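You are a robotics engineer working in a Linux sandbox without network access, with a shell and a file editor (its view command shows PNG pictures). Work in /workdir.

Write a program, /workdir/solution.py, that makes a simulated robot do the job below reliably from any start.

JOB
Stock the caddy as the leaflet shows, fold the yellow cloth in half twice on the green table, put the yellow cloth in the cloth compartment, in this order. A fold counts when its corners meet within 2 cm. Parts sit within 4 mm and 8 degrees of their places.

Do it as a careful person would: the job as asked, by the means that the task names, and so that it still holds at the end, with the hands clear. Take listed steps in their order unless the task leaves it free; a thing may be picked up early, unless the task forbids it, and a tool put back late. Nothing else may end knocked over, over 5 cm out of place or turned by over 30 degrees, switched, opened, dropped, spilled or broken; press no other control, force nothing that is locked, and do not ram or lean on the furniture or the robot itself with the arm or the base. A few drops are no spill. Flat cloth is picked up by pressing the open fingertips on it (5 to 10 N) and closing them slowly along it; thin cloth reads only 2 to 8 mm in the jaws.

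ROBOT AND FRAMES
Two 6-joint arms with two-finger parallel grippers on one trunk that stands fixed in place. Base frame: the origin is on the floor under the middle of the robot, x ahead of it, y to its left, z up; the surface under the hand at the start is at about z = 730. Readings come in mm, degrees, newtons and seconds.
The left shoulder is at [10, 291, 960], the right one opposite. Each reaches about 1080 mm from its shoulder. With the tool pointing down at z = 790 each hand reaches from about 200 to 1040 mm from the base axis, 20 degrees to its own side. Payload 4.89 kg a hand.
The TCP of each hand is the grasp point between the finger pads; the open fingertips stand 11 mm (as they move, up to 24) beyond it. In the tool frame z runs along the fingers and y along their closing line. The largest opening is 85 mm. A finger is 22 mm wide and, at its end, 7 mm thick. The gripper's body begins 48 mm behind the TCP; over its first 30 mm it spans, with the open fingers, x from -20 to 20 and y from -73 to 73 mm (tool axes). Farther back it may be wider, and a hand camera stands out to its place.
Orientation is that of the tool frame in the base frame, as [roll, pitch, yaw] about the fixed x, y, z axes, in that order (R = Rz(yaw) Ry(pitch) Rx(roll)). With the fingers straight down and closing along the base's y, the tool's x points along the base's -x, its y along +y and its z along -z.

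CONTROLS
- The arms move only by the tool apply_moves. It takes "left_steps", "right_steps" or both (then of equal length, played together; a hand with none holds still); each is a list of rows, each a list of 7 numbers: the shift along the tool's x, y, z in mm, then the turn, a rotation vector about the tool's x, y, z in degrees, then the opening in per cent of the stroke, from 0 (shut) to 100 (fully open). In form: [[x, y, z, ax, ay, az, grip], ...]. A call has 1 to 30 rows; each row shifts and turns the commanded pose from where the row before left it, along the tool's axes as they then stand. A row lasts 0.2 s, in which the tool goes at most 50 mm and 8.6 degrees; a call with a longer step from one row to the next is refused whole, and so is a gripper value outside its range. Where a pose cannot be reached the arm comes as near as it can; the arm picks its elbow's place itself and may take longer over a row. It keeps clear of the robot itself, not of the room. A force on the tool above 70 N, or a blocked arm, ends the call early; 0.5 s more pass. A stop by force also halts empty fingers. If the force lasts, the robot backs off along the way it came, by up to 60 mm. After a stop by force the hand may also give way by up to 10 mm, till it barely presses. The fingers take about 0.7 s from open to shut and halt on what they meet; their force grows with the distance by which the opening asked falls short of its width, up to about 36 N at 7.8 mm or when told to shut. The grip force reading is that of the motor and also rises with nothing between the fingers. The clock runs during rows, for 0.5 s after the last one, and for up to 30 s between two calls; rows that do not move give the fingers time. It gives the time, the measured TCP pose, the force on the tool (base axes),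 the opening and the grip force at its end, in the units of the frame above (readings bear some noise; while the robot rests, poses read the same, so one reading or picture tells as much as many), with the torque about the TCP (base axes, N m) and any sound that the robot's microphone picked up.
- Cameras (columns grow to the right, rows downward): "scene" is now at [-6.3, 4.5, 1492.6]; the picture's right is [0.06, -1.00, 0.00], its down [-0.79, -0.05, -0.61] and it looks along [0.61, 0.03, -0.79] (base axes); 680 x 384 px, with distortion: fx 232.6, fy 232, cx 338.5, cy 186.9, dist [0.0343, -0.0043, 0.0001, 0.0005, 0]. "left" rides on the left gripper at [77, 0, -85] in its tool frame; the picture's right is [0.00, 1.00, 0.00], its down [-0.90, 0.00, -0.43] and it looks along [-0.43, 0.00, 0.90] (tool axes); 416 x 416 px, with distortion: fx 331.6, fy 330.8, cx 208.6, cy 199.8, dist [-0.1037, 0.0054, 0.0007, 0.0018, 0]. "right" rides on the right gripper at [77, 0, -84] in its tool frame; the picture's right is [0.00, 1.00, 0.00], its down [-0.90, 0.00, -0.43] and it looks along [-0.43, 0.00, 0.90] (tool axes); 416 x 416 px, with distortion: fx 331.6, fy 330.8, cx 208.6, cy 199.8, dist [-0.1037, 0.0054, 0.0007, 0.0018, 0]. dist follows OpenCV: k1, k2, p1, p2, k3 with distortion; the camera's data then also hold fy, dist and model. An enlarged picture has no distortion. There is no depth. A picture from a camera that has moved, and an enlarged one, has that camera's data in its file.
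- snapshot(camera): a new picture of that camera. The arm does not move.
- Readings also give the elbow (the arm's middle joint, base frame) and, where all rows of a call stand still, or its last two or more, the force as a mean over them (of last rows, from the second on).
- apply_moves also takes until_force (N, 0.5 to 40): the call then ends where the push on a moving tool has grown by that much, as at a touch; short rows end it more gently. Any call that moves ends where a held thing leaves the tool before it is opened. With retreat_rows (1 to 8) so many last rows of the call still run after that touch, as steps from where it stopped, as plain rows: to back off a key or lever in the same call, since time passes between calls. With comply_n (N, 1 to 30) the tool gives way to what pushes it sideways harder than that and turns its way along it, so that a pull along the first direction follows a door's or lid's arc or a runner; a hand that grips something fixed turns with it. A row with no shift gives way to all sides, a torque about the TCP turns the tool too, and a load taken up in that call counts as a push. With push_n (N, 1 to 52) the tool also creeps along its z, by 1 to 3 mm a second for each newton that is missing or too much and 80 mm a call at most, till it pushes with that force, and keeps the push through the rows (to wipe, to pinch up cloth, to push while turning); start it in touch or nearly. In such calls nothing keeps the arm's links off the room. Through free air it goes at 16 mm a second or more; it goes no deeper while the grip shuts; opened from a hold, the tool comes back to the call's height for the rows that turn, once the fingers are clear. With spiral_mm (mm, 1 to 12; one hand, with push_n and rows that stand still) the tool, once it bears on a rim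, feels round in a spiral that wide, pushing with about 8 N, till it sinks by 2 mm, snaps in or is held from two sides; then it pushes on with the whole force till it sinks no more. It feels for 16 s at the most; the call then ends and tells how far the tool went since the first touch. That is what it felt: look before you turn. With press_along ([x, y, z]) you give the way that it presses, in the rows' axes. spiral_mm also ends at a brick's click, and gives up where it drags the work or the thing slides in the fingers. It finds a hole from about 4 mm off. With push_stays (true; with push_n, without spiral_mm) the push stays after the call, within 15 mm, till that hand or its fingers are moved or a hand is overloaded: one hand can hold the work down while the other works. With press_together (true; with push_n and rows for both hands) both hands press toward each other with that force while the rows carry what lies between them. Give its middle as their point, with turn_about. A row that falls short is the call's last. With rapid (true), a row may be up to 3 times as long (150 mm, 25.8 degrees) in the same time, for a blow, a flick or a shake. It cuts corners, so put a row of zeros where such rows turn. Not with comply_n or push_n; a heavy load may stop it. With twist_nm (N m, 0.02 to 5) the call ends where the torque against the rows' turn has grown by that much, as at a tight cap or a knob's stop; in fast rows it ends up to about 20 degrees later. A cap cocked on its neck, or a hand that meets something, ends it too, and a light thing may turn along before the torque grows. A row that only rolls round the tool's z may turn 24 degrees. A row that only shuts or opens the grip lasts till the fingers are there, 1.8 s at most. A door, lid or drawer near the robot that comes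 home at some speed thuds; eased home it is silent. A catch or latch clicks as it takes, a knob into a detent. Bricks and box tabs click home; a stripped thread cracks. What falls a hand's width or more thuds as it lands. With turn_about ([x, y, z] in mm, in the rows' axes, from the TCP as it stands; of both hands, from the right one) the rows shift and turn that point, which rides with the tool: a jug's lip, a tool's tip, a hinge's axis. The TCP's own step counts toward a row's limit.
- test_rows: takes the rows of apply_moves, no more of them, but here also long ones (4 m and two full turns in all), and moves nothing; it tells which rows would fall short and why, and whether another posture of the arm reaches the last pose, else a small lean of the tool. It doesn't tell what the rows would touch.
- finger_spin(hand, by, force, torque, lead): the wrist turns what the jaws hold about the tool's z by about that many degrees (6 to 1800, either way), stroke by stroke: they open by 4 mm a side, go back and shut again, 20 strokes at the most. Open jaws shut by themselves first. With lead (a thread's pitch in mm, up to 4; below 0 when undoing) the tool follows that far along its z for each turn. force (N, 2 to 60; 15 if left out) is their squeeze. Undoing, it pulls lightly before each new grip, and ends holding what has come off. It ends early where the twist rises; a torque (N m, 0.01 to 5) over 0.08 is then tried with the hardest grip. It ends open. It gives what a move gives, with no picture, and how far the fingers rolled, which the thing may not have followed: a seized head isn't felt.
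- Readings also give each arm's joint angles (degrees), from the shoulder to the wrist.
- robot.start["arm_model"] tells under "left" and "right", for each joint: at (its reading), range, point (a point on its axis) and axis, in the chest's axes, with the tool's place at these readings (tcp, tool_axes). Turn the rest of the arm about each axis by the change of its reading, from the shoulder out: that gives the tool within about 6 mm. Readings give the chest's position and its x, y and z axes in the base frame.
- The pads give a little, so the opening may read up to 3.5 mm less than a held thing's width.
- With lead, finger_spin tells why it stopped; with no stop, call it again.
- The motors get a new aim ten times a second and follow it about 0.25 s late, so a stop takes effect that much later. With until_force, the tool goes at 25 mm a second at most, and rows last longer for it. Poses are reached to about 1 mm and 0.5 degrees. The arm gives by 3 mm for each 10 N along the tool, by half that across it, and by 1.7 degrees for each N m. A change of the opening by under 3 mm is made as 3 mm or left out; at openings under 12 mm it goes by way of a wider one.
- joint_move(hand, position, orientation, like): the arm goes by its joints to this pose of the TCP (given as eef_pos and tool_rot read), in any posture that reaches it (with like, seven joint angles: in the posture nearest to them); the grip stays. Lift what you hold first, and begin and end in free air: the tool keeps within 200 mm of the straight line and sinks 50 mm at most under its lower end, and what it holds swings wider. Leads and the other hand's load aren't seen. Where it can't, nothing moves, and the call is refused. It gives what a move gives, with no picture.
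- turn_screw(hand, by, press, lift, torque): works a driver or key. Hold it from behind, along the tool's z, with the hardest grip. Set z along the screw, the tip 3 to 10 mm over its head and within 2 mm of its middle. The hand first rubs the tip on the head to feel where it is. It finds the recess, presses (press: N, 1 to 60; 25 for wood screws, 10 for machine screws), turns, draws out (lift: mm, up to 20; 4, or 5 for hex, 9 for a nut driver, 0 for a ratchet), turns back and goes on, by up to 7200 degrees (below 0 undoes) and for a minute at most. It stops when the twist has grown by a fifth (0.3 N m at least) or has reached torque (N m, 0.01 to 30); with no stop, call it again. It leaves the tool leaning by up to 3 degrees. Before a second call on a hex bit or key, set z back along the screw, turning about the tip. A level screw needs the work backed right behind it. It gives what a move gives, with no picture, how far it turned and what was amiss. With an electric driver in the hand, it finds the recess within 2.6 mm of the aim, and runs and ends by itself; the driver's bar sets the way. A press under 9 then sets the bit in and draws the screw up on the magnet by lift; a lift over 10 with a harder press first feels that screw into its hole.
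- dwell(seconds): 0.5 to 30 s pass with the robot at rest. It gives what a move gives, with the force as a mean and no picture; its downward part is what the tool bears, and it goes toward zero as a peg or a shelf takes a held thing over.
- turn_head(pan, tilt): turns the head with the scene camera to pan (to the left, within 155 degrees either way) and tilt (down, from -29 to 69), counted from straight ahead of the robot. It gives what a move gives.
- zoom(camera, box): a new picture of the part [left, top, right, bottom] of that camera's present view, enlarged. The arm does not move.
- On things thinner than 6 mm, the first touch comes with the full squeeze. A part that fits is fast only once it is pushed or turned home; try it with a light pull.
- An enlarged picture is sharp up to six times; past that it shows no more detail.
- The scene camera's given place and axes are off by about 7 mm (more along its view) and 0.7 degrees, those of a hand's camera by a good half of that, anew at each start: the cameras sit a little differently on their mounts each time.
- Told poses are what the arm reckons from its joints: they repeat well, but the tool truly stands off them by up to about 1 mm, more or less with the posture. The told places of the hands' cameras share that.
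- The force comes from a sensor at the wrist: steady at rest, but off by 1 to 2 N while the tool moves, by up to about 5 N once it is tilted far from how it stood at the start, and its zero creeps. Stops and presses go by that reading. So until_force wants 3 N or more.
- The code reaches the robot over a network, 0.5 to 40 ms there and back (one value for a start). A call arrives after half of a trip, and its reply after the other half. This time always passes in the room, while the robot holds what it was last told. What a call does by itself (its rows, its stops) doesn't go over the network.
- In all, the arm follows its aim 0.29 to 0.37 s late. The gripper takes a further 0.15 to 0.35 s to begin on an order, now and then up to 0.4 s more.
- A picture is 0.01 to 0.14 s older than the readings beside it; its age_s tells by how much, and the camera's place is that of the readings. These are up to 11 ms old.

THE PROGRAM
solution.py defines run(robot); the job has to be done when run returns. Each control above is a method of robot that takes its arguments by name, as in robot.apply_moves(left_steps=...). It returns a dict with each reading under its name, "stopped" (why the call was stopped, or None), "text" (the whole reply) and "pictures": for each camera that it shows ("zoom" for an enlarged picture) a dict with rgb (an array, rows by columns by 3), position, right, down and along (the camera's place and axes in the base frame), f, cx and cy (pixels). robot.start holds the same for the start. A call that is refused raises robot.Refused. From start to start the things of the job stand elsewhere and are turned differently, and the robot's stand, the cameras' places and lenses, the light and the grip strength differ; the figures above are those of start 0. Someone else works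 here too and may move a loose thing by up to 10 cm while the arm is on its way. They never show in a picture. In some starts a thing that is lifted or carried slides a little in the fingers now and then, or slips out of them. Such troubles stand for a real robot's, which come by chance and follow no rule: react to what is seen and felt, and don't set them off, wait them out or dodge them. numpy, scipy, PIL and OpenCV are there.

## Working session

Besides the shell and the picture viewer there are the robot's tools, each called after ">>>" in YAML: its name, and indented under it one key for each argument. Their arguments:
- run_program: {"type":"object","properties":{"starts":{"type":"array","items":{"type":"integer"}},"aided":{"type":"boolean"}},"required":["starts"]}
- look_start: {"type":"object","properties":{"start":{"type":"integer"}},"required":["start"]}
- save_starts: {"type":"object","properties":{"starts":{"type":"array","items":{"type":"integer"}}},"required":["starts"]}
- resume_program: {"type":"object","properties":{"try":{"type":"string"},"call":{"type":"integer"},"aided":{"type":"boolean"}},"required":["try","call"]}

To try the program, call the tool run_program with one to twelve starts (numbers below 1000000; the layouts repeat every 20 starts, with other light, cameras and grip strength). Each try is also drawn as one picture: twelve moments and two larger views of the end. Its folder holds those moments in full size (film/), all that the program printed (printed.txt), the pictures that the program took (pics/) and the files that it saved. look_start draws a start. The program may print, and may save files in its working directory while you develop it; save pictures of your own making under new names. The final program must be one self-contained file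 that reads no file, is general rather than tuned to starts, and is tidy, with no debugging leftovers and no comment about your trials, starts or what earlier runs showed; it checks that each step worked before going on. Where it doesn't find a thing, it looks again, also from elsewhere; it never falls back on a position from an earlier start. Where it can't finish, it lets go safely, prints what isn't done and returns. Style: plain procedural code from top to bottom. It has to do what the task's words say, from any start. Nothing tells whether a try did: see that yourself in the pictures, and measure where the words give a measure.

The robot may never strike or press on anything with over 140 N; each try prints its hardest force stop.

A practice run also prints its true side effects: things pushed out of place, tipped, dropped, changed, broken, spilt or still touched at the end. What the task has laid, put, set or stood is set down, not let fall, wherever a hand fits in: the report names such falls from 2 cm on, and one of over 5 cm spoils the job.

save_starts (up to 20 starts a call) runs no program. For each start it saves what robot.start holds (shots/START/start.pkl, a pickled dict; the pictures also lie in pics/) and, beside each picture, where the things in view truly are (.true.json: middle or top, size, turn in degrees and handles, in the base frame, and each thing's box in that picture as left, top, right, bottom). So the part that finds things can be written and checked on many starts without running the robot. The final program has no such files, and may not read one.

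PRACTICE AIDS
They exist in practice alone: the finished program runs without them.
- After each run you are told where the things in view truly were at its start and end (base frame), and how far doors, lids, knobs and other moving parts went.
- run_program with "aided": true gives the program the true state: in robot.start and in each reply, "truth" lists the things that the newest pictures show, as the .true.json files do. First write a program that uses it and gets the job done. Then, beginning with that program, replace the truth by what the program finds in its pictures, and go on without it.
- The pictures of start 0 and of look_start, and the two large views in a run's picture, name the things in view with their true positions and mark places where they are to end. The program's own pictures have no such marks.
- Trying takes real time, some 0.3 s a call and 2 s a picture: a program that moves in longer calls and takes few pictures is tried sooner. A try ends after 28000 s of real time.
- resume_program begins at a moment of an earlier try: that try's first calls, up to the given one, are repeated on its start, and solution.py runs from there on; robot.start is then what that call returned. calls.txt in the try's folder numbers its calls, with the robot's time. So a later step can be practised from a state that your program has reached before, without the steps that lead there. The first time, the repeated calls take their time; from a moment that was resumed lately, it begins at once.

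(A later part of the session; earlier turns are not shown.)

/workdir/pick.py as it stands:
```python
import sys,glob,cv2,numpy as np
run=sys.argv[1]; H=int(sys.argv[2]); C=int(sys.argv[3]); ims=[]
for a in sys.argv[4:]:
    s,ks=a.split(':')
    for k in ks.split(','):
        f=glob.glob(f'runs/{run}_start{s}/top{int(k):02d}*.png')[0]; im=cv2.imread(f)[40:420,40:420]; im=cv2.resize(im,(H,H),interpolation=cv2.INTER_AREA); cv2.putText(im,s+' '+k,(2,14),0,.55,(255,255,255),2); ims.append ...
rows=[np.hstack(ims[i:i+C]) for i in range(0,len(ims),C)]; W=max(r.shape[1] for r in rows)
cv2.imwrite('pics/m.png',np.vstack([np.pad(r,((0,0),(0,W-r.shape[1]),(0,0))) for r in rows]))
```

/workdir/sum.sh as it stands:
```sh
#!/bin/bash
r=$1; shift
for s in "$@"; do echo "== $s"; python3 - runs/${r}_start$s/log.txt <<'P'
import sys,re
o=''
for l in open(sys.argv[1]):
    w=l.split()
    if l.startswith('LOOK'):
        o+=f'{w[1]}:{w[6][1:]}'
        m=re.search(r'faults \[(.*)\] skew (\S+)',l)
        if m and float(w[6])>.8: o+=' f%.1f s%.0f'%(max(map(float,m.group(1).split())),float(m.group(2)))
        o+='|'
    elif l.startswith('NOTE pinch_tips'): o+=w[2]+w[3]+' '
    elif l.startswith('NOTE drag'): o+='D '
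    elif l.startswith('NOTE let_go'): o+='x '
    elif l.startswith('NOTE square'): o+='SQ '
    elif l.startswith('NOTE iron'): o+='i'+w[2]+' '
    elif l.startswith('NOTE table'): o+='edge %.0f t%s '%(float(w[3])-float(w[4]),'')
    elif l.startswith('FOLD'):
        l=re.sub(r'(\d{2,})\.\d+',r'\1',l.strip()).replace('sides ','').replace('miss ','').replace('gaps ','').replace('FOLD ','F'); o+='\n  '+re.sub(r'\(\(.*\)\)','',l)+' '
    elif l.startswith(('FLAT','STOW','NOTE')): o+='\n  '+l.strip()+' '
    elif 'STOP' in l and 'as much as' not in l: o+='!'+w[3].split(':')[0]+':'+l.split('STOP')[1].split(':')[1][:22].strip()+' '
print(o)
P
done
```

>>> run_program:
  starts: [80,82,85,88,89,90,91,93,94,95,97,98]
  aided: true

```text
start 80: the program ran to its end; ended at 442 s after 227 calls; force stops 0; side effects: none; picture: runs/069_start80/film.png
truly, at the start (base frame, mm): contact spray can middle [746.0, -401.0, 778.0], turned 171.0 degrees; screen cleaner middle [442.0, -277.0, 775.0], turned 162.0 degrees; dusting brush middle [653.0, -380.0, 768.0], turned -91.0 degrees; solder dispenser middle [745.0, -260.0, 761.0], turned 87.0 degrees; heat paste middle [655.0, -486.0, 749.0], turned -60.0 degrees; orange tape roll middle [615.0, -294.0, 739.0], turned 176.0 degrees; fuse pack middle [599.0, -402.0, 745.0], turned 14.0 degrees; yellow cloth middle [707.0, 152.0, 746.0], its own corners [[601.0, 190.0, 735.0], [647.0, 144.0, 733.0], [738.0, 56.0, 731.0], [735.0, 212.0, 755.0]], 32% lying open; green table top [748.0, 27.0, 730.0], turned -90.0 degrees; cloth compartment top [669.0, -140.0, 736.0], turned -90.0 degrees; grey caddy middle [603.0, -140.0, 744.0], turned -90.0 degrees; folded blue t-shirt middle [638.0, -752.0, 759.0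], turned -89.0 degrees; folded blue t-shirt middle [634.0, -762.0, 739.0], turned -91.0 degrees
truly, at the end (base frame, mm): contact spray can middle [549.0, -81.0, 784.0], turned 171.0 degrees; screen cleaner middle [548.0, -140.0, 781.0], turned 162.0 degrees; dusting brush middle [549.0, -199.0, 774.0], turned -91.0 degrees; solder dispenser middle [502.0, -211.0, 767.0], turned 162.0 degrees; heat paste middle [472.0, -185.0, 755.0], turned -60.0 degrees; orange tape roll middle [486.0, -84.0, 745.0], turned 176.0 degrees; fuse pack middle [486.0, -144.0, 751.0], turned 90.0 degrees; yellow cloth middle [673.0, -134.0, 740.0], its own corners [[740.0, -77.0, 749.0], [740.0, -74.0, 750.0], [734.0, -69.0, 741.0], [733.0, -79.0, 737.0]], 26% lying open; green table top [748.0, 27.0, 730.0], turned -90.0 degrees; cloth compartment top [669.0, -140.0, 736.0], turned -90.0 degrees; red drive module middle [458.0, 670.0, 741.0], turned -90.0 degrees; green drive module middle [503.0, 670.0, 741.0], turned -90.0 degrees; blue drive module middle [548.0, 670.0, 741.0], turned -90.0 degrees; folded blue t-shirt middle [638.0, -752.0, 759.0], turned -89.0 degrees; folded blue t-shirt middle [634.0, -762.0, 739.0], turned -91.0 degrees; neck board middle [493.0, 760.0, 742.0], turned -110.0 degrees
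Done: the caddy is stocked, and the yellow cloth lies folded twice in its compartment.

start 82: the program ran to its end; ended at 489 s after 243 calls; force stops 0; side effects: none; picture: runs/069_start82/film.png
truly, at the start (base frame, mm): contact spray can middle [638.0, -415.0, 778.0], turned 61.0 degrees; screen cleaner middle [759.0, -301.0, 775.0], turned -152.0 degrees; dusting brush middle [483.0, -220.0, 768.0], turned 94.0 degrees; solder dispenser middle [503.0, -321.0, 761.0], turned 51.0 degrees; heat paste middle [651.0, -254.0, 749.0], turned -109.0 degrees; orange tape roll middle [572.0, -276.0, 739.0], turned -106.0 degrees; fuse pack middle [518.0, -370.0, 745.0], turned 99.0 degrees; yellow cloth middle [614.0, 165.0, 753.0], its own corners [[528.0, 190.0, 737.0], [576.0, 127.0, 731.0], [685.0, 92.0, 731.0], [590.0, 226.0, 731.0]], 20% lying open; green table top [748.0, 78.0, 730.0], turned -90.0 degrees; cloth compartment top [669.0, -90.0, 736.0], turned -90.0 degrees; folded blue t-shirt middle [638.0, -702.0, 759.0], turned -89.0 degrees; folded blue t-shirt middle [634.0, -712.0, 739.0], turned -91.0 degrees; grey caddy middle [603.0, -90.0, 744.0], turned -90.0 degrees; leaflet middle [940.0, -4.0, 863.0], turned -83.0 degrees
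truly, at the end (base frame, mm): contact spray can middle [548.0, -29.0, 784.0], turned 61.0 degrees; screen cleaner middle [550.0, -90.0, 781.0], turned -151.0 degrees; dusting brush middle [549.0, -150.0, 774.0], turned 95.0 degrees; solder dispenser middle [503.0, -161.0, 767.0], turned 51.0 degrees; heat paste middle [472.0, -135.0, 755.0], turned -109.0 degrees; orange tape roll middle [485.0, -35.0, 745.0], turned -148.0 degrees; fuse pack middle [485.0, -93.0, 751.0], turned 90.0 degrees; yellow cloth middle [675.0, -82.0, 739.0], its own corners [[740.0, -24.0, 749.0], [736.0, -18.0, 741.0], [739.0, -16.0, 740.0], [739.0, -23.0, 737.0]], 25% lying open; green table top [748.0, 78.0, 730.0], turned -90.0 degrees; cloth compartment top [669.0, -90.0, 736.0], turned -90.0 degrees; folded blue t-shirt middle [638.0, -702.0, 759.0], turned -89.0 degrees; folded blue t-shirt middle [634.0, -712.0, 739.0], turned -91.0 degrees; red drive module middle [458.0, 720.0, 741.0], turned -90.0 degrees; green drive module middle [503.0, 720.0, 741.0], turned -90.0 degrees; blue drive module middle [548.0, 720.0, 741.0], turned -90.0 degrees
Done: the caddy is stocked, and the yellow cloth lies folded twice in its compartment.

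start 85: the program ran to its end; ended at 515 s after 253 calls; force stops 0; side effects: none; picture: runs/069_start85/film.png
truly, at the start (base frame, mm): contact spray can middle [603.0, -238.0, 778.0], turned -55.0 degrees; screen cleaner middle [935.0, -224.0, 775.0], turned 111.0 degrees; dusting brush middle [939.0, -348.0, 768.0], turned -150.0 degrees; solder dispenser middle [886.0, -276.0, 761.0], turned -124.0 degrees; heat paste middle [729.0, -316.0, 749.0], turned -25.0 degrees; orange tape roll middle [640.0, -322.0, 739.0], turned 114.0 degrees; fuse pack middle [712.0, -202.0, 745.0], turned -67.0 degrees; yellow cloth middle [738.0, 242.0, 749.0], its own corners [[654.0, 287.0, 731.0], [688.0, 223.0, 730.0], [808.0, 166.0, 731.0], [713.0, 296.0, 733.0]], 22% lying open; green table top [848.0, 127.0, 730.0], turned -90.0 degrees; cloth compartment top [769.0, -40.0, 736.0], turned -90.0 degrees; grey caddy middle [703.0, -40.0, 744.0], turned -90.0 degrees
truly, at the end (base frame, mm): contact spray can middle [649.0, 21.0, 784.0], turned -129.0 degrees; screen cleaner middle [648.0, -40.0, 781.0], turned 110.0 degrees; dusting brush middle [648.0, -100.0, 774.0], turned -150.0 degrees; solder dispenser middle [602.0, -111.0, 767.0], turned -124.0 degrees; heat paste middle [571.0, -85.0, 755.0], turned -26.0 degrees; orange tape roll middle [585.0, 16.0, 745.0], turned 106.0 degrees; fuse pack middle [585.0, -44.0, 751.0], turned -90.0 degrees; yellow cloth middle [781.0, -38.0, 739.0], its own corners [[845.0, 34.0, 741.0], [844.0, 26.0, 742.0], [845.0, 18.0, 742.0], [840.0, 23.0, 737.0]], 27% lying open; green table top [848.0, 127.0, 730.0], turned -90.0 degrees; cloth compartment top [769.0, -40.0, 736.0], turned -90.0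 degrees; folded blue t-shirt middle [738.0, -652.0, 759.0], turned -89.0 degrees; red drive module middle [558.0, 770.0, 741.0], turned -90.0 degrees; folded blue t-shirt middle [734.0, -662.0, 739.0], turned -91.0 degrees
Done: the caddy is stocked, and the yellow cloth lies folded twice in its compartment.

start 88: the program ran to its end; ended at 600 s after 287 calls; force stops 0; side effects: none; picture: runs/069_start88/film.png
truly, at the start (base frame, mm): contact spray can middle [561.0, -504.0, 778.0], turned 82.0 degrees; screen cleaner middle [396.0, -411.0, 775.0], turned 97.0 degrees; dusting brush middle [550.0, -325.0, 768.0], turned -125.0 degrees; solder dispenser middle [424.0, -336.0, 761.0], turned 63.0 degrees; heat paste middle [495.0, -490.0, 749.0], turned -35.0 degrees; orange tape roll middle [657.0, -502.0, 739.0], turned -35.0 degrees; fuse pack middle [560.0, -432.0, 745.0], turned 2.0 degrees; yellow cloth middle [640.0, 64.0, 748.0], its own corners [[557.0, 123.0, 743.0], [580.0, 50.0, 730.0], [679.0, -16.0, 731.0], [782.0, 78.0, 731.0]], 31% lying open; green table top [698.0, -23.0, 730.0], turned -90.0 degrees; cloth compartment top [619.0, -190.0, 736.0], turned -90.0 degrees; grey caddy middle [553.0, -190.0, 744.0], turned -90.0 degrees; folded blue t-shirt middle [588.0, -802.0, 759.0], turned -89.0 degrees; folded blue t-shirt middle [584.0, -812.0, 739.0], turned -91.0 degrees; leaflet middle [897.0, -245.0, 863.0], turned -97.0 degrees
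truly, at the end (base frame, mm): contact spray can middle [499.0, -129.0, 784.0], turned 82.0 degrees; screen cleaner middle [499.0, -189.0, 781.0], turned 97.0 degrees; dusting brush middle [499.0, -249.0, 774.0], turned -125.0 degrees; solder dispenser middle [452.0, -261.0, 767.0], turned 63.0 degrees; heat paste middle [421.0, -234.0, 755.0], turned -35.0 degrees; orange tape roll middle [435.0, -134.0, 745.0], turned -35.0 degrees; fuse pack middle [436.0, -192.0, 751.0], turned 90.0 degrees; yellow cloth middle [625.0, -184.0, 740.0], its own corners [[684.0, -114.0, 739.0], [678.0, -136.0, 736.0], [681.0, -134.0, 754.0], [690.0, -121.0, 748.0]], 25% lying open; green table top [698.0, -23.0, 730.0], turned -90.0 degrees; cloth compartment top [619.0, -190.0, 736.0], turned -90.0 degrees; green drive module middle [453.0, 620.0, 741.0], turned -90.0 degrees; red drive module middle [408.0, 620.0, 741.0], turned -90.0 degrees; blue drive module middle [498.0, 620.0, 741.0], turned -90.0 degrees; folded blue t-shirt middle [588.0, -802.0, 759.0], turned -89.0 degrees; neck board middle [443.0, 710.0, 742.0], turned -110.0 degrees; folded blue t-shirt middle [584.0, -812.0, 739.0], turned -91.0 degrees
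Stopped, because dev cap. Not done: the yellow cloth folded and into its compartment.

start 89: the program ran to its end; ended at 463 s after 226 calls; force stops 0; side effects: none; picture: runs/069_start89/film.png
truly, at the start (base frame, mm): contact spray can middle [797.0, -333.0, 778.0], turned -121.0 degrees; screen cleaner middle [781.0, -270.0, 775.0], turned -118.0 degrees; dusting brush middle [602.0, -290.0, 768.0], turned 37.0 degrees; solder dispenser middle [1018.0, -346.0, 761.0], turned 37.0 degrees; heat paste middle [694.0, -457.0, 749.0], turned 79.0 degrees; orange tape roll middle [695.0, -308.0, 739.0], turned -6.0 degrees; fuse pack middle [890.0, -423.0, 745.0], turned -59.0 degrees; yellow cloth middle [863.0, 163.0, 748.0], its own corners [[783.0, 219.0, 731.0], [806.0, 180.0, 731.0], [900.0, 70.0, 731.0], [879.0, 215.0, 740.0]], 25% lying open; green table top [898.0, 27.0, 730.0], turned -90.0 degrees; cloth compartment top [819.0, -140.0, 736.0], turned -90.0 degrees
truly, at the end (base frame, mm): contact spray can middle [698.0, -80.0, 784.0], turned -121.0 degrees; screen cleaner middle [699.0, -140.0, 781.0], turned -82.0 degrees; dusting brush middle [698.0, -200.0, 774.0], turned 37.0 degrees; solder dispenser middle [652.0, -211.0, 767.0], turned 36.0 degrees; heat paste middle [622.0, -185.0, 755.0], turned 79.0 degrees; orange tape roll middle [635.0, -86.0, 745.0], turned -7.0 degrees; fuse pack middle [636.0, -143.0, 751.0], turned -90.0 degrees; yellow cloth middle [824.0, -135.0, 740.0], its own corners [[887.0, -62.0, 743.0], [889.0, -80.0, 737.0], [858.0, -61.0, 748.0], [878.0, -62.0, 743.0]], 26% lying open; green table top [898.0, 27.0, 730.0], turned -90.0 degrees; cloth compartment top [819.0, -140.0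, 736.0], turned -90.0 degrees; red drive module middle [608.0, 670.0, 741.0], turned -90.0 degrees; green drive module middle [653.0, 670.0, 741.0], turned -90.0 degrees
Done: the caddy is stocked, and the yellow cloth lies folded twice in its compartment.

start 90: the program ran to its end; ended at 492 s after 243 calls; force stops 0; side effects: none; picture: runs/069_start90/film.png
truly, at the start (base frame, mm): contact spray can middle [786.0, -472.0, 778.0], turned -60.0 degrees; screen cleaner middle [770.0, -344.0, 775.0], turned 120.0 degrees; dusting brush middle [710.0, -466.0, 768.0], turned 180.0 degrees; solder dispenser middle [518.0, -387.0, 761.0], turned -164.0 degrees; heat paste middle [531.0, -327.0, 749.0], turned -59.0 degrees; orange tape roll middle [857.0, -352.0, 739.0], turned 88.0 degrees; fuse pack middle [607.0, -343.0, 745.0], turned 97.0 degrees; yellow cloth middle [721.0, 160.0, 748.0], its own corners [[626.0, 194.0, 736.0], [677.0, 154.0, 731.0], [779.0, 78.0, 731.0], [730.0, 251.0, 731.0]], 22% lying open; green table top [848.0, -22.0, 730.0], turned -90.0 degrees; cloth compartment top [769.0, -190.0, 736.0], turned -90.0 degrees; grey caddy middle [703.0, -190.0, 744.0], turned -90.0 degrees
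truly, at the end (base frame, mm): contact spray can middle [649.0, -130.0, 784.0], turned -60.0 degrees; screen cleaner middle [650.0, -190.0, 781.0], turned 123.0 degrees; dusting brush middle [649.0, -249.0, 774.0], turned 180.0 degrees; solder dispenser middle [603.0, -260.0, 767.0], turned -164.0 degrees; heat paste middle [572.0, -234.0, 755.0], turned -89.0 degrees; orange tape roll middle [585.0, -134.0, 745.0], turned 87.0 degrees; fuse pack middle [586.0, -192.0, 751.0], turned 90.0 degrees; yellow cloth middle [773.0, -183.0, 739.0], its own corners [[842.0, -124.0, 748.0], [841.0, -118.0, 743.0], [833.0, -115.0, 739.0], [836.0, -125.0, 737.0]], 26% lying open; green table top [848.0, -22.0, 730.0], turned -90.0 degrees; cloth compartment top [769.0, -190.0, 736.0], turned -90.0 degrees; red drive module middle [558.0, 620.0, 741.0], turned -90.0 degrees; green drive module middle [603.0, 620.0, 741.0], turned -90.0 degrees; blue drive module middle [648.0, 620.0, 741.0], turned -90.0 degrees; neck board middle [593.0, 710.0, 742.0], turned -110.0 degrees
Done: the caddy is stocked, and the yellow cloth lies folded twice in its compartment.

start 91: the program ran to its end; ended at 537 s after 254 calls; force stops 0; side effects: none; picture: runs/069_start91/film.png
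truly, at the start (base frame, mm): contact spray can middle [720.0, -187.0, 778.0], turned 178.0 degrees; screen cleaner middle [635.0, -388.0, 775.0], turned -154.0 degrees; dusting brush middle [791.0, -225.0, 768.0], turned 110.0 degrees; solder dispenser middle [547.0, -234.0, 761.0], turned 74.0 degrees; heat paste middle [492.0, -269.0, 749.0], turned -49.0 degrees; orange tape roll middle [490.0, -379.0, 739.0], turned 105.0 degrees; fuse pack middle [658.0, -212.0, 745.0], turned -158.0 degrees; yellow cloth middle [625.0, 322.0, 746.0], its own corners [[528.0, 359.0, 733.0], [579.0, 323.0, 731.0], [692.0, 241.0, 731.0], [642.0, 381.0, 734.0]], 24% lying open; green table top [698.0, 127.0, 730.0], turned -90.0 degrees; cloth compartment top [619.0, -40.0, 736.0], turned -90.0 degrees; leaflet middle [843.0, 78.0, 863.0], turned -91.0 degrees; grey caddy middle [553.0, -40.0, 744.0], turned -90.0 degrees
truly, at the end (base frame, mm): contact spray can middle [499.0, 21.0, 784.0], turned 178.0 degrees; screen cleaner middle [499.0, -39.0, 781.0], turned -154.0 degrees; dusting brush middle [498.0, -100.0, 774.0], turned 110.0 degrees; solder dispenser middle [452.0, -111.0, 767.0], turned 74.0 degrees; heat paste middle [421.0, -85.0, 755.0], turned -49.0 degrees; orange tape roll middle [436.0, 14.0, 745.0], turned 105.0 degrees; fuse pack middle [435.0, -43.0, 751.0], turned -90.0 degrees; yellow cloth middle [553.0, 267.0, 732.0], its own corners [[429.0, 411.0, 741.0], [407.0, 140.0, 737.0], [680.0, 122.0, 736.0], [700.0, 383.0, 731.0]], 98% lying open; green table top [698.0, 127.0, 730.0], turned -90.0 degrees; cloth compartment top [619.0, -40.0, 736.0], turned -90.0 degrees; folded blue t-shirt middle [588.0, -652.0, 759.0], turned -89.0 degrees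; folded blue t-shirt middle [584.0, -662.0, 739.0], turned -91.0 degrees; red drive module middle [408.0, 770.0, 741.0], turned -90.0 degrees; green drive module middle [453.0, 770.0, 741.0], turned -90.0 degrees; blue drive module middle [498.0, 770.0, 741.0], turned -90.0 degrees
Stopped, because dev cap. Not done: the yellow cloth folded and into its compartment.

start 93: the program ran to its end; ended at 565 s after 271 calls; force stops 0; side effects: none; picture: runs/069_start93/film.png
truly, at the start (base frame, mm): contact spray can middle [788.0, -204.0, 778.0], turned -46.0 degrees; screen cleaner middle [734.0, -298.0, 775.0], turned 81.0 degrees; dusting brush middle [797.0, -120.0, 768.0], turned -13.0 degrees; solder dispenser middle [937.0, -167.0, 761.0], turned -3.0 degrees; heat paste middle [873.0, -221.0, 749.0], turned -175.0 degrees; orange tape roll middle [875.0, -129.0, 739.0], turned 7.0 degrees; fuse pack middle [593.0, -260.0, 745.0], turned -180.0 degrees; yellow cloth middle [821.0, 394.0, 751.0], its own corners [[732.0, 382.0, 735.0], [785.0, 374.0, 730.0], [914.0, 369.0, 731.0], [783.0, 452.0, 731.0]], 20% lying open; green table top [898.0, 177.0, 730.0], turned -90.0 degrees; cloth compartment top [819.0, 10.0, 736.0], turned -90.0 degrees; folded blue t-shirt middle [788.0, -602.0, 759.0], turned -89.0 degrees; folded blue t-shirt middle [784.0, -612.0, 739.0], turned -91.0 degrees
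truly, at the end (base frame, mm): contact spray can middle [699.0, 71.0, 784.0], turned -47.0 degrees; screen cleaner middle [699.0, 10.0, 781.0], turned 80.0 degrees; dusting brush middle [700.0, -49.0, 774.0], turned 47.0 degrees; solder dispenser middle [652.0, -61.0, 767.0], turned -11.0 degrees; heat paste middle [622.0, -35.0, 755.0], turned -174.0 degrees; orange tape roll middle [635.0, 66.0, 745.0], turned 68.0 degrees; fuse pack middle [637.0, 7.0, 751.0], turned -90.0 degrees; yellow cloth middle [742.0, 295.0, 732.0], its own corners [[861.0, 243.0, 750.0], [638.0, 173.0, 735.0], [583.0, 399.0, 731.0], [851.0, 441.0, 735.0]], 84% lying open; green table top [898.0, 177.0, 730.0], turned -90.0 degrees; cloth compartment top [819.0, 10.0, 736.0], turned -90.0 degrees
Stopped, because dev cap. Not done: the yellow cloth folded and into its compartment.

start 94: the program ran to its end; ended at 506 s after 248 calls; force stops 0; side effects: none; picture: runs/069_start94/film.png
truly, at the start (base frame, mm): contact spray can middle [820.0, -458.0, 778.0], turned -87.0 degrees; screen cleaner middle [657.0, -422.0, 775.0], turned 7.0 degrees; dusting brush middle [855.0, -322.0, 768.0], turned 8.0 degrees; solder dispenser middle [691.0, -499.0, 761.0], turned -20.0 degrees; heat paste middle [681.0, -319.0, 749.0], turned 16.0 degrees; orange tape roll middle [768.0, -355.0, 739.0], turned 68.0 degrees; fuse pack middle [579.0, -373.0, 745.0], turned 124.0 degrees; yellow cloth middle [734.0, 133.0, 745.0], its own corners [[631.0, 187.0, 744.0], [672.0, 129.0, 731.0], [806.0, 59.0, 731.0], [846.0, 216.0, 731.0]], 34% lying open; green table top [798.0, -23.0, 730.0], turned -90.0 degrees; cloth compartment top [719.0, -190.0, 736.0], turned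 -90.0 degrees; grey caddy middle [653.0, -190.0, 744.0], turned -90.0 degrees
truly, at the end (base frame, mm): contact spray can middle [598.0, -130.0, 784.0], turned -86.0 degrees; screen cleaner middle [599.0, -190.0, 781.0], turned 7.0 degrees; dusting brush middle [599.0, -249.0, 774.0], turned 11.0 degrees; solder dispenser middle [552.0, -261.0, 767.0], turned -20.0 degrees; heat paste middle [523.0, -236.0, 755.0], turned 77.0 degrees; orange tape roll middle [535.0, -135.0, 745.0], turned 69.0 degrees; fuse pack middle [535.0, -193.0, 751.0], turned 90.0 degrees; yellow cloth middle [726.0, -187.0, 739.0], its own corners [[790.0, -125.0, 748.0], [791.0, -127.0, 746.0], [790.0, -124.0, 740.0], [791.0, -123.0, 742.0]], 26% lying open; green table top [798.0, -23.0, 730.0], turned -90.0 degrees; cloth compartment top [719.0, -190.0, 736.0], turned -90.0 degrees; red drive module middle [508.0, 620.0, 741.0], turned -90.0 degrees; green drive module middle [553.0, 620.0, 741.0], turned -90.0 degrees; blue drive module middle [598.0, 620.0, 741.0], turned -90.0 degrees; neck board middle [543.0, 710.0, 742.0], turned -110.0 degrees; folded blue t-shirt middle [688.0, -802.0, 759.0], turned -89.0 degrees; folded blue t-shirt middle [684.0, -812.0, 739.0], turned -91.0 degrees
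Done: the caddy is stocked, and the yellow cloth lies folded twice in its compartment.

start 95: the program ran to its end; ended at 549 s after 271 calls; force stops 0; side effects: none; picture: runs/069_start95/film.png
truly, at the start (base frame, mm): contact spray can middle [673.0, -204.0, 778.0], turned 60.0 degrees; screen cleaner middle [604.0, -189.0, 775.0], turned 145.0 degrees; dusting brush middle [405.0, -188.0, 768.0], turned -56.0 degrees; solder dispenser middle [427.0, -277.0, 761.0], turned 20.0 degrees; heat paste middle [698.0, -124.0, 749.0], turned -34.0 degrees; orange tape roll middle [532.0, -180.0, 739.0], turned 154.0 degrees; fuse pack middle [540.0, -272.0, 745.0], turned 11.0 degrees; yellow cloth middle [588.0, 366.0, 746.0], its own corners [[477.0, 368.0, 733.0], [540.0, 346.0, 731.0], [679.0, 301.0, 733.0], [593.0, 468.0, 734.0]], 27% lying open; green table top [698.0, 177.0, 730.0], turned -90.0 degrees; cloth compartment top [619.0, 10.0, 736.0], turned -90.0 degrees; grey caddy middle [553.0, 10.0, 744.0], turned -90.0 degrees; folded blue t-shirt middle [588.0, -602.0, 759.0], turned -89.0 degrees; folded blue t-shirt middle [584.0, -612.0, 739.0], turned -91.0 degrees
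truly, at the end (base frame, mm): contact spray can middle [498.0, 70.0, 784.0], turned 60.0 degrees; screen cleaner middle [498.0, 10.0, 781.0], turned 146.0 degrees; dusting brush middle [499.0, -50.0, 774.0], turned -56.0 degrees; solder dispenser middle [452.0, -61.0, 767.0], turned 20.0 degrees; heat paste middle [421.0, -35.0, 755.0], turned -34.0 degrees; orange tape roll middle [436.0, 66.0, 745.0], turned 155.0 degrees; fuse pack middle [436.0, 7.0, 751.0], turned 90.0 degrees; yellow cloth middle [622.0, 15.0, 740.0], its own corners [[691.0, 79.0, 746.0], [690.0, 86.0, 742.0], [690.0, 71.0, 737.0], [687.0, 61.0, 738.0]], 27% lying open; green table top [698.0, 177.0, 730.0], turned -90.0 degrees; cloth compartment top [619.0, 10.0, 736.0], turned -90.0 degrees; folded blue t-shirt middle [588.0, -602.0, 759.0], turned -89.0 degrees; folded blue t-shirt middle [584.0, -612.0, 739.0], turned -91.0 degrees
Done: the caddy is stocked, and the yellow cloth lies folded twice in its compartment.

start 97: the program ran to its end; ended at 569 s after 269 calls; force stops 0; side effects: none; picture: runs/069_start97/film.png
truly, at the start (base frame, mm): contact spray can middle [803.0, -142.0, 778.0], turned 37.0 degrees; screen cleaner middle [788.0, -304.0, 775.0], turned 10.0 degrees; dusting brush middle [809.0, -204.0, 768.0], turned 106.0 degrees; solder dispenser middle [971.0, -89.0, 761.0], turned -59.0 degrees; heat paste middle [929.0, -225.0, 749.0], turned -16.0 degrees; orange tape roll middle [712.0, -179.0, 739.0], turned -96.0 degrees; fuse pack middle [627.0, -226.0, 745.0], turned 150.0 degrees; yellow cloth middle [784.0, 297.0, 750.0], its own corners [[689.0, 281.0, 739.0], [750.0, 279.0, 731.0], [889.0, 261.0, 731.0], [728.0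, 325.0, 731.0]], 21% lying open; green table top [898.0, 177.0, 730.0], turned -90.0 degrees; cloth compartment top [819.0, 10.0, 736.0], turned -90.0 degrees; folded blue t-shirt middle [788.0, -602.0, 759.0], turned -89.0 degrees; folded blue t-shirt middle [784.0, -612.0, 739.0], turned -91.0 degrees; grey caddy middle [753.0, 10.0, 744.0], turned -90.0 degrees
truly, at the end (base frame, mm): contact spray can middle [699.0, 70.0, 784.0], turned 37.0 degrees; screen cleaner middle [698.0, 10.0, 781.0], turned 10.0 degrees; dusting brush middle [700.0, -50.0, 774.0], turned 169.0 degrees; solder dispenser middle [652.0, -61.0, 767.0], turned -59.0 degrees; heat paste middle [621.0, -35.0, 755.0], turned -16.0 degrees; orange tape roll middle [635.0, 65.0, 745.0], turned -97.0 degrees; fuse pack middle [637.0, 7.0, 751.0], turned 90.0 degrees; yellow cloth middle [783.0, 348.0, 735.0], its own corners [[728.0, 410.0, 731.0], [857.0, 183.0, 747.0], [627.0, 301.0, 731.0], [787.0, 490.0, 731.0]], 61% lying open; green table top [898.0, 177.0, 730.0], turned -90.0 degrees; cloth compartment top [819.0, 10.0, 736.0], turned -90.0 degrees
Stopped, because dev cap. Not done: the yellow cloth folded and into its compartment.

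start 98: the program ran to its end; ended at 657 s after 325 calls; force stops 4, the hardest at 97 N; side effects: none; picture: runs/069_start98/film.png
truly, at the start (base frame, mm): contact spray can middle [883.0, -371.0, 778.0], turned 141.0 degrees; screen cleaner middle [734.0, -395.0, 775.0], turned -149.0 degrees; dusting brush middle [727.0, -298.0, 768.0], turned 24.0 degrees; solder dispenser middle [629.0, -224.0, 761.0], turned -72.0 degrees; heat paste middle [761.0, -181.0, 749.0], turned 87.0 degrees; orange tape roll middle [865.0, -239.0, 739.0], turned -158.0 degrees; fuse pack middle [591.0, -286.0, 745.0], turned 172.0 degrees; yellow cloth middle [878.0, 298.0, 747.0], its own corners [[764.0, 292.0, 732.0], [825.0, 266.0, 731.0], [974.0, 271.0, 731.0], [870.0, 325.0, 765.0]], 28% lying open; green table top [898.0, 127.0, 730.0], turned -90.0 degrees; cloth compartment top [819.0, -40.0, 736.0], turned -90.0 degrees; folded blue t-shirt middle [788.0, -652.0, 759.0], turned -89.0 degrees; folded blue t-shirt middle [784.0, -662.0, 739.0], turned -91.0 degrees; grey caddy middle [753.0, -40.0, 744.0], turned -90.0 degrees
truly, at the end (base frame, mm): contact spray can middle [699.0, 21.0, 784.0], turned 137.0 degrees; screen cleaner middle [699.0, -40.0, 781.0], turned -148.0 degrees; dusting brush middle [699.0, -100.0, 774.0], turned 24.0 degrees; solder dispenser middle [652.0, -110.0, 767.0], turned -72.0 degrees; heat paste middle [622.0, -85.0, 755.0], turned 87.0 degrees; orange tape roll middle [636.0, 15.0, 745.0], turned -159.0 degrees; fuse pack middle [635.0, -42.0, 751.0], turned 90.0 degrees; yellow cloth middle [868.0, 417.0, 732.0], its own corners [[706.0, 519.0, 731.0], [766.0, 255.0, 731.0], [1027.0, 314.0, 744.0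], [967.0, 574.0, 746.0]], 94% lying open; green table top [898.0, 127.0, 730.0], turned -90.0 degrees; cloth compartment top [819.0, -40.0, 736.0], turned -90.0 degrees
Stopped, because the yellow cloth didn't come out neatly folded. Not done: the yellow cloth folded and into its compartment.
```

```bash
cd /workdir && ./sum.sh 069 80 82 85 88 89 90 91 93 94 95 97 98
```

```text
== 80
edge -9 t 1:.31|D x 2:.41|^tt 3:.63|^rr 4:.97 f1.4 s14|SQ 5:.99 f0.8 s6|SQ 6:.99 f1.0 s2|
  FLAT 291.5 (276 273 268 274 385 386) 2.5 7:.49|
  F1 1 True 325 [269 130 275 135] [0.82 -2.4 0.60 1.8] 0.49 seam 5 (5 275 14 273 280 268) 8:.25|
  F2 8 True 353 [136 135 135 141] [4.6 2.4 3.0 3.9] 0.25 seam 13 (11 17 8 11 13 19)  i97 9:.26|
  F2 0 False 366 [136 135 136 143] [4.7 2.8 3.1 0.70] 0.26 seam 12 (6 12 7 12 11 16)  10:.26|
  F2 10 True 393 [143 135 134 137] [2.3 2.5 2.1 2.4] 0.26 seam 15 (5 14 8 14 12 17)  
  STOW scoop True [369.6 177.7] 399.3 0 3.1 (5 8 11 14 9 17) 11:.25|
  F2 1 False 435 [135 134 140 138] [9.0 3.1 6.1 0.86] 0.25 seam 10 (3 12 11 14 13 16)  [68 66 8.2] [0.31 4.5] 
== 82
edge -5 t 1:.20|D x 2:.38|vrt 3:.58|^rr 4:.99 f1.2 s13|SQ 5:.00 f1.4 s4|i-42 6:.00 f0.8 s2|
  FLAT 331.6 (267 272 266 274 385 379) 1.7 7:.49|
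  F1 1 True 364 [269 135 276 135] [5.6 -2.1 1.16 0.81] 0.49 seam 4 (18 271 15 275 280 268) 8:.25|
  F2 8 True 394 [135 137 134 135] [4.7 1.42 2.3 1.5] 0.25 seam 12 (11 4 7 13 12 6)  i99 9:.25|
  F2 0 True 410 [135 137 134 136] [4.8 1.8 2.8 1.6] 0.25 seam 13 (10 3 6 14 12 6)  10:.25|
  F2 10 True 438 [137 135 137 136] [3.0 4.1 1.6 2.6] 0.25 seam 11 (13 4 10 20 14 9)  
  STOW scoop True [373.5 178.0] 401.1 0 3.3 (5 1 8 8 4 7) 11:.25|
  F2 1 True 482 [134 137 139 132] [2.7 2.9 5.0 3.2] 0.25 seam 7 (11 4 8 12 12 7)  [68 69 5.8] [2.9 5.0] 
== 85
!carry:the held thing left t edge -6 t 1:.21|D x x 2:.52|vtt 3:.81 f6.1 s-37|^rr 4:.98 f1.1 s4|i138 5:.98 f0.8 s-1|
  FLAT 358.1 (273 269 271 268 382 382) -0.74 6:.50|
  F1 1 True 389 [270 134 276 137] [1.27 -1.5 -0.87 1.16] 0.50 seam 4 (275 12 273 16 277 271) 7:.25|
  F2 8 True 419 [135 137 140 137] [1.7 1.46 1.6 1.5] 0.25 seam 28 (10 14 19 8 23 10)  i98 8:.25|
  F2 0 False 434 [135 137 139 137] [1.5 1.5 1.8 1.9] 0.25 seam 22 (9 5 11 6 14 7)  9:.26|
  F2 10 True 462 [137 136 138 140] [2.6 1.8 1.19 1.7] 0.26 seam 26 (9 6 16 12 14 13)  
  STOW scoop True [472.9 323.5] 501.7 0 3.1 (8 4 12 14 12 12) 10:.25|
  F2 1 False 508 [129 138 145 132] [2.7 5.2 10 2.1] 0.25 seam 15 (8 8 9 13 16 7)  [73 66 4.5] [10 1.8] 
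== 88
edge -8 t 1:.30|D x 2:.37|vtt 3:.42|4:.41|D x 5:.30|^tt 6:.42|^tt 7:.77|^rr 8:.97 f1.4 s7|SQ 9:.98 f1.1 s4|i-45 i45 10:.97 f1.1 s8|SQ 11:.99 f0.8 s4|
  FLAT 414.8 (274 273 273 271 390 381) 3.5 12:.48|
  F1 1 True 446 [269 126 278 129] [-1.35 -4.8 0.66 0.65] 0.48 seam 8 (9 275 11 272 282 265) 13:.25|
  F2 8 True 475 [134 135 137 141] [1.20 2.2 1.6 5.8] 0.25 seam 17 (7 22 7 18 22 18)  i96 14:.25|
  F2 0 False 489 [134 135 138 141] [1.33 2.4 1.01 6.1] 0.25 seam 14 (7 17 7 14 17 12)  15:.26|
  F2 10 True 517 [142 135 135 140] [7.8 0.94 2.0 0.70] 0.26 seam 20 (12 26 6 17 21 22)  
  STOW scoop False [319.5 138.1] 349.6 0 84.8 (16 30 8 17 23 25) 16:.25|
  F2 10 True 551 [142 134 135 139] [8.7 1.7 2.6 2.0] 0.25 seam 21 (15 28 8 18 24 24)  
  STOW scoop True [316.8 138.3] 349.6 0 3.8 (23 12 22 9 24 26) 
== 89
edge -6 t 1:.24|D x 2:.25|vrt 3:.72|^rt 4:.98 f1.1 s3|i-40 5:.99 f1.1 s2|
  FLAT 300.5 (265 269 272 273 380 382) 1.6 6:.51|
  F1 1 False 338 [277 137 283 133] [7.0 1.12 10 -0.03] 0.51 seam 4 (18 271 22 273 284 260) 7:.25|
  F2 8 True 368 [138 133 132 139] [6.4 1.9 1.6 2.6] 0.25 seam 20 (14 28 20 6 26 15)  i88 8:.25|
  F2 0 False 383 [138 134 133 139] [5.3 2.1 1.50 2.5] 0.25 seam 21 (13 28 20 7 26 16)  9:.25|
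  F2 10 True 411 [140 138 133 135] [4.3 5.7 1.12 1.5] 0.25 seam 28 (15 30 21 5 26 17)  
  STOW scoop True [523.4 254.9] 549.9 18 5.2 (20 33 20 9 26 24) 10:.24|
  F2 1 True 456 [131 134 135 138] [6.4 6.0 2.4 2.9] 0.24 seam 15 (19 38 21 9 29 22)  [58 73 6.8] [3.4 4.9] 
== 90
edge -7 t 1:.22|D x 2:.49|^tt 3:.90 f7.7 s-41|i48 4:.92 f7.9 s-41|5:.92 f8.0 s-42|^rr 6:.97 f1.2 s12|SQ 7:.99 f1.1 s1|i-136 8:.98 f0.7 s7|SQ 9:.99 f0.7 s2|
  FLAT 337.9 (272 276 271 273 388 385) 2.0 10:.49|
  F1 1 True 371 [269 132 277 135] [0.19 -1.7 0.13 -0.36] 0.49 seam 4 (16 277 16 275 281 272) 11:.25|
  F2 8 True 400 [133 135 135 140] [2.0 1.42 1.7 -0.47] 0.25 seam 6 (10 9 7 15 16 10)  i98 12:.25|
  F2 0 True 414 [133 135 136 141] [2.2 1.08 1.6 0.93] 0.25 seam 8 (6 8 7 10 9 8)  13:.25|
  F2 10 True 440 [142 133 135 137] [0.82 1.7 1.29 2.0] 0.25 seam 10 (6 8 7 12 11 9)  
  STOW scoop True [468.9 207.5] 499.9 12 3.2 (3 9 9 14 11 14) 14:.25|
  F2 1 True 484 [133 136 139 140] [4.6 3.8 1.8 2.3] 0.25 seam 6 (8 9 11 13 16 10)  [69 70 5.8] [0.74 5.6] 
== 91
edge -6 t 1:.22|D x 2:.47|^tt 3:.61|^rr 4:.98 f1.0 s4|i135 5:.98 f0.8 s2|
  FLAT 305.8 (270 274 269 273 386 383) 2.0 6:.51|
  F1 1 False 337 [278 151 281 124] [2.7 5.6 5.3 -2.4] 0.51 seam 28 (36 277 24 270 291 257) vrr 7:.99 f0.8 s5|SQ !press:the held thing left t !square_up:the held thing left t 8:.00 f0.7 s-1|
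  FLAT 383.7 (271 277 272 269 385 386) -0.52 9:.49|
  F1 1 False 416 [275 131 283 129] [-0.08 1.23 5.8 -0.79] 0.49 seam 16 (17 278 20 269 285 262) 10:.27|
  F2 8 False 444 [144 138 151 138] [2.7 8.4 9.3 3.0] 0.27 seam 69 (172 14 18 168 183 10)  D x 11:.28|^tt 12:.87 f5.9 s-22|13:.87 f6.2 s-22|^rr 
== 93
!carry:the held thing left t edge -8 t 1:.20|D x 2:.43|^tt 3:.68|^rr 4:.83 f6.6 s6|i-37 5:.83 f4.2 s-5|^rr 6:.84 f4.4 s1|i-30 i53 7:.87 f3.6 s-3|^rr 8:.90 f2.4 s1|i-38 i145 9:.87 f2.4 s-5|^rr 10:.86 f3.8 s8|i-33 i51 11:.88 f3.7 s0|^rr 12:.84 f4.1 s-2|i-37 13:.85 f4.3 s-3|^rr 
== 94
edge -6 t 1:.33|D x 2:.48|^tt 3:.81 f9.7 s-53|^rr 4:.99 f1.6 s6|i-43 5:.98 f1.7 s9|6:.98 f1.9 s10|SQ 7:.00 f1.0 s2|8:.00 f1.4 s5|^rr 9:.99 f0.9 s-3|
  FLAT 351.5 (269 277 272 271 386 384) -2.9 10:.50|
  F1 1 True 382 [272 134 276 136] [0.91 -0.32 0.80 0.81] 0.50 seam 10 (5 274 5 273 276 271) 11:.25|
  F2 8 True 412 [134 136 135 135] [1.05 1.18 1.35 1.9] 0.25 seam 25 (11 20 1 11 12 19)  i97 12:.25|
  F2 0 True 427 [134 136 134 137] [1.24 0.63 1.08 2.6] 0.25 seam 15 (4 9 1 8 8 8)  13:.25|
  F2 10 True 454 [138 136 136 135] [3.2 1.45 1.12 0.65] 0.25 seam 20 (4 12 2 9 11 9)  
  STOW scoop True [421.7 199.3] 451.2 6 4.4 (7 11 7 2 9 6) 14:.25|
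  F2 1 True 498 [135 135 133 135] [2.1 2.3 1.5 1.7] 0.25 seam 10 (3 7 2 6 8 6)  [70 65 8.0] [1.36 1.6] 
== 95
edge -7 t 1:.26|D x 2:.40|^tt 3:.73|^rr 4:.97 f2.4 s13|SQ !square_up:the held thing left t 5:.99 f2.2 s4|i-46 6:.99 f2.6 s4|^rr 7:.99 f2.3 s-5|i-137 8:.99 f2.1 s-4|^rr 9:.98 f2.8 s5|i-44 10:.99 f2.4 s4|i-43 11:.99 f0.8 s-0|
  FLAT 394.4 (274 272 266 277 383 387) -0.25 12:.49|
  F1 1 True 428 [270 132 276 134] [1.14 -0.87 0.00 0.89] 0.49 seam 5 (14 273 7 278 279 272) 13:.25|
  F2 8 True 456 [128 139 138 135] [4.0 1.27 4.5 -1.16] 0.25 seam 14 (17 12 5 19 20 15)  i99 14:.25|
  F2 0 True 472 [128 136 140 139] [4.9 2.1 2.6 2.0] 0.25 seam 13 (14 14 5 16 14 19)  !slide_to_edge:the held thing left t 15:.24|
  F2 10 True 500 [139 126 135 138] [1.6 4.3 0.05 2.7] 0.24 seam 14 (13 15 4 17 14 19)  
  STOW scoop True [325.1 243.9] 350.1 24 4.1 (5 16 11 23 13 26) 16:.26|
  F2 1 False 543 [136 146 134 138] [2.7 4.3 3.5 2.8] 0.26 seam 8 (8 16 10 20 12 25)  [69 64 4.8] [0.04 6.9] 
== 97
edge -9 t 1:.20|D x x 2:.34|^tt 3:.54|^rr 4:.90 f3.2 s5|i-42 i40 5:.92 f3.0 s-8|^rr 6:.97 f2.4 s-6|i-45 7:.98 f1.2 s-8|SQ 8:.00 f0.9 s-2|
  FLAT 360.0 (277 270 271 276 384 389) -2.5 9:.48|
  F1 1 False 394 [276 120 271 141] [2.9 5.5 -3.3 1.30] 0.48 seam 35 (275 5 272 4 276 271) ^rt 10:.55|^rr 11:.96 f1.2 s7|SQ 12:.98 f1.1 s3|i142 13:.98 f0.9 s1|
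  FLAT 479.9 (272 258 274 272 385 376) 1.29 14:.47|
  F1 1 False 511 [274 120 275 136] [0.10 4.7 0.00 -1.26] 0.47 seam 32 (274 17 274 8 282 266) D x 15:.43|vtt 
== 98
edge -6 t 1:.28|D x 2:.40|D x 3:.34|^tt 4:.52|^rr 5:.76|^rr 6:.71|^rr 7:.94 f2.0 s3|i-37 i52 8:.96 f1.4 s7|9:.95 f1.4 s6|SQ 10:.96 f1.4 s8|11:.95 f1.5 s7|SQ 12:.96 f1.5 s8|13:.95 f1.4 s6|SQ 14:.96 f1.3 s8|15:.95 f1.5 s7|SQ 16:.96 f1.4 s8|17:.95 f1.5 s6|i53 i142 18:.96 f3.9 s4|19:.97 f1.0 s4|i145 20:.96 f3.1 s4|21:.96 f1.2 s0|
  FLAT 488.6 (274 250 266 268 373 375) 0.16 x 22:.93 f5.6 s3|23:.95 f1.2 s1|
  F1 1 False 502 [271 256 262 274] [2.1 1.30 -1.45 -3.9] 0.95 seam 8 (274 250 266 268 373 375) i-36 24:.96 f4.3 s-2|25:.98 f0.9 s-4|
  FLAT 519.5 (272 267 268 266 382 377) -4.1 x 26:.94 f4.6 s-16|27:.97 f0.9 s-4|
  F1 1 False 533 [265 271 266 268] [0.90 1.30 -1.18 -6.1] 0.97 seam 4 (272 267 268 266 382 377) 
  FLAT 533.7 (272 267 268 266 382 377) -4.5 x 28:.93 f4.9 s-19|29:.97 f1.0 s-4|
  F1 2 False 547 [265 272 266 268] [0.94 0.93 -1.26 -6.3] 0.97 seam 4 (272 267 268 266 382 377) 
  FLAT 547.3 (272 267 268 266 382 377) -4.3 x 30:.93 f4.9 s-18|31:.97 f1.0 s-5|
  F1 2 False 561 [265 271 266 268] [0.73 1.15 -1.50 -5.9] 0.97 seam 4 (272 267 268 266 382 377) i55 i146 32:.92 f6.8 s2|33:.98 f1.0 s-2|
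  FLAT 588.8 (271 268 267 267 381 377) -1.7 x !let_go:the force on the tool 34:.89 f7.4 s3|35:.97 f0.9 s-2|
  F1 3 False 603 [268 270 264 270] [0.68 1.37 -2.0 -5.0] 0.97 seam 4 (271 268 267 267 381 377) 
  FLAT 603.9 (271 268 267 267 381 377) -2.1 x !let_go:the force on the tool 36:.89 f7.3 s3|37:.97 f0.9 s-2|
  F1 4 False 618 [268 270 264 270] [0.78 1.21 -1.6 -5.1] 0.97 seam 4 (271 268 267 267 381 377) 
  FLAT 618.9 (271 268 267 267 381 377) -1.6 x !let_go:the force on the tool 38:.89 f7.4 s2|39:.97 f0.9 s-2|
  F1 6 False 634 [268 270 264 270] [0.52 1.13 -1.7 -4.9] 0.97 seam 4 (271 268 267 267 381 377) 
  FLAT 634.1 (271 268 267 267 381 377) -1.9 x !let_go:the force on the tool 40:.89 f7.4 s3|41:.97 f0.8 s-2|
  F1 9 False 649 [268 270 264 270] [0.91 1.10 -1.9 -4.7] 0.97 seam 4 (271 268 267 267 381 377) 
```

```bash
cd /workdir && python3 pick.py 069 260 7 93:3,4,5,6,7,8,9 98:4,5,6,7,8,17,21 97:3,4,6,8,9,13,14 91:5,6,8,9,10
```

```text
(no output)
```

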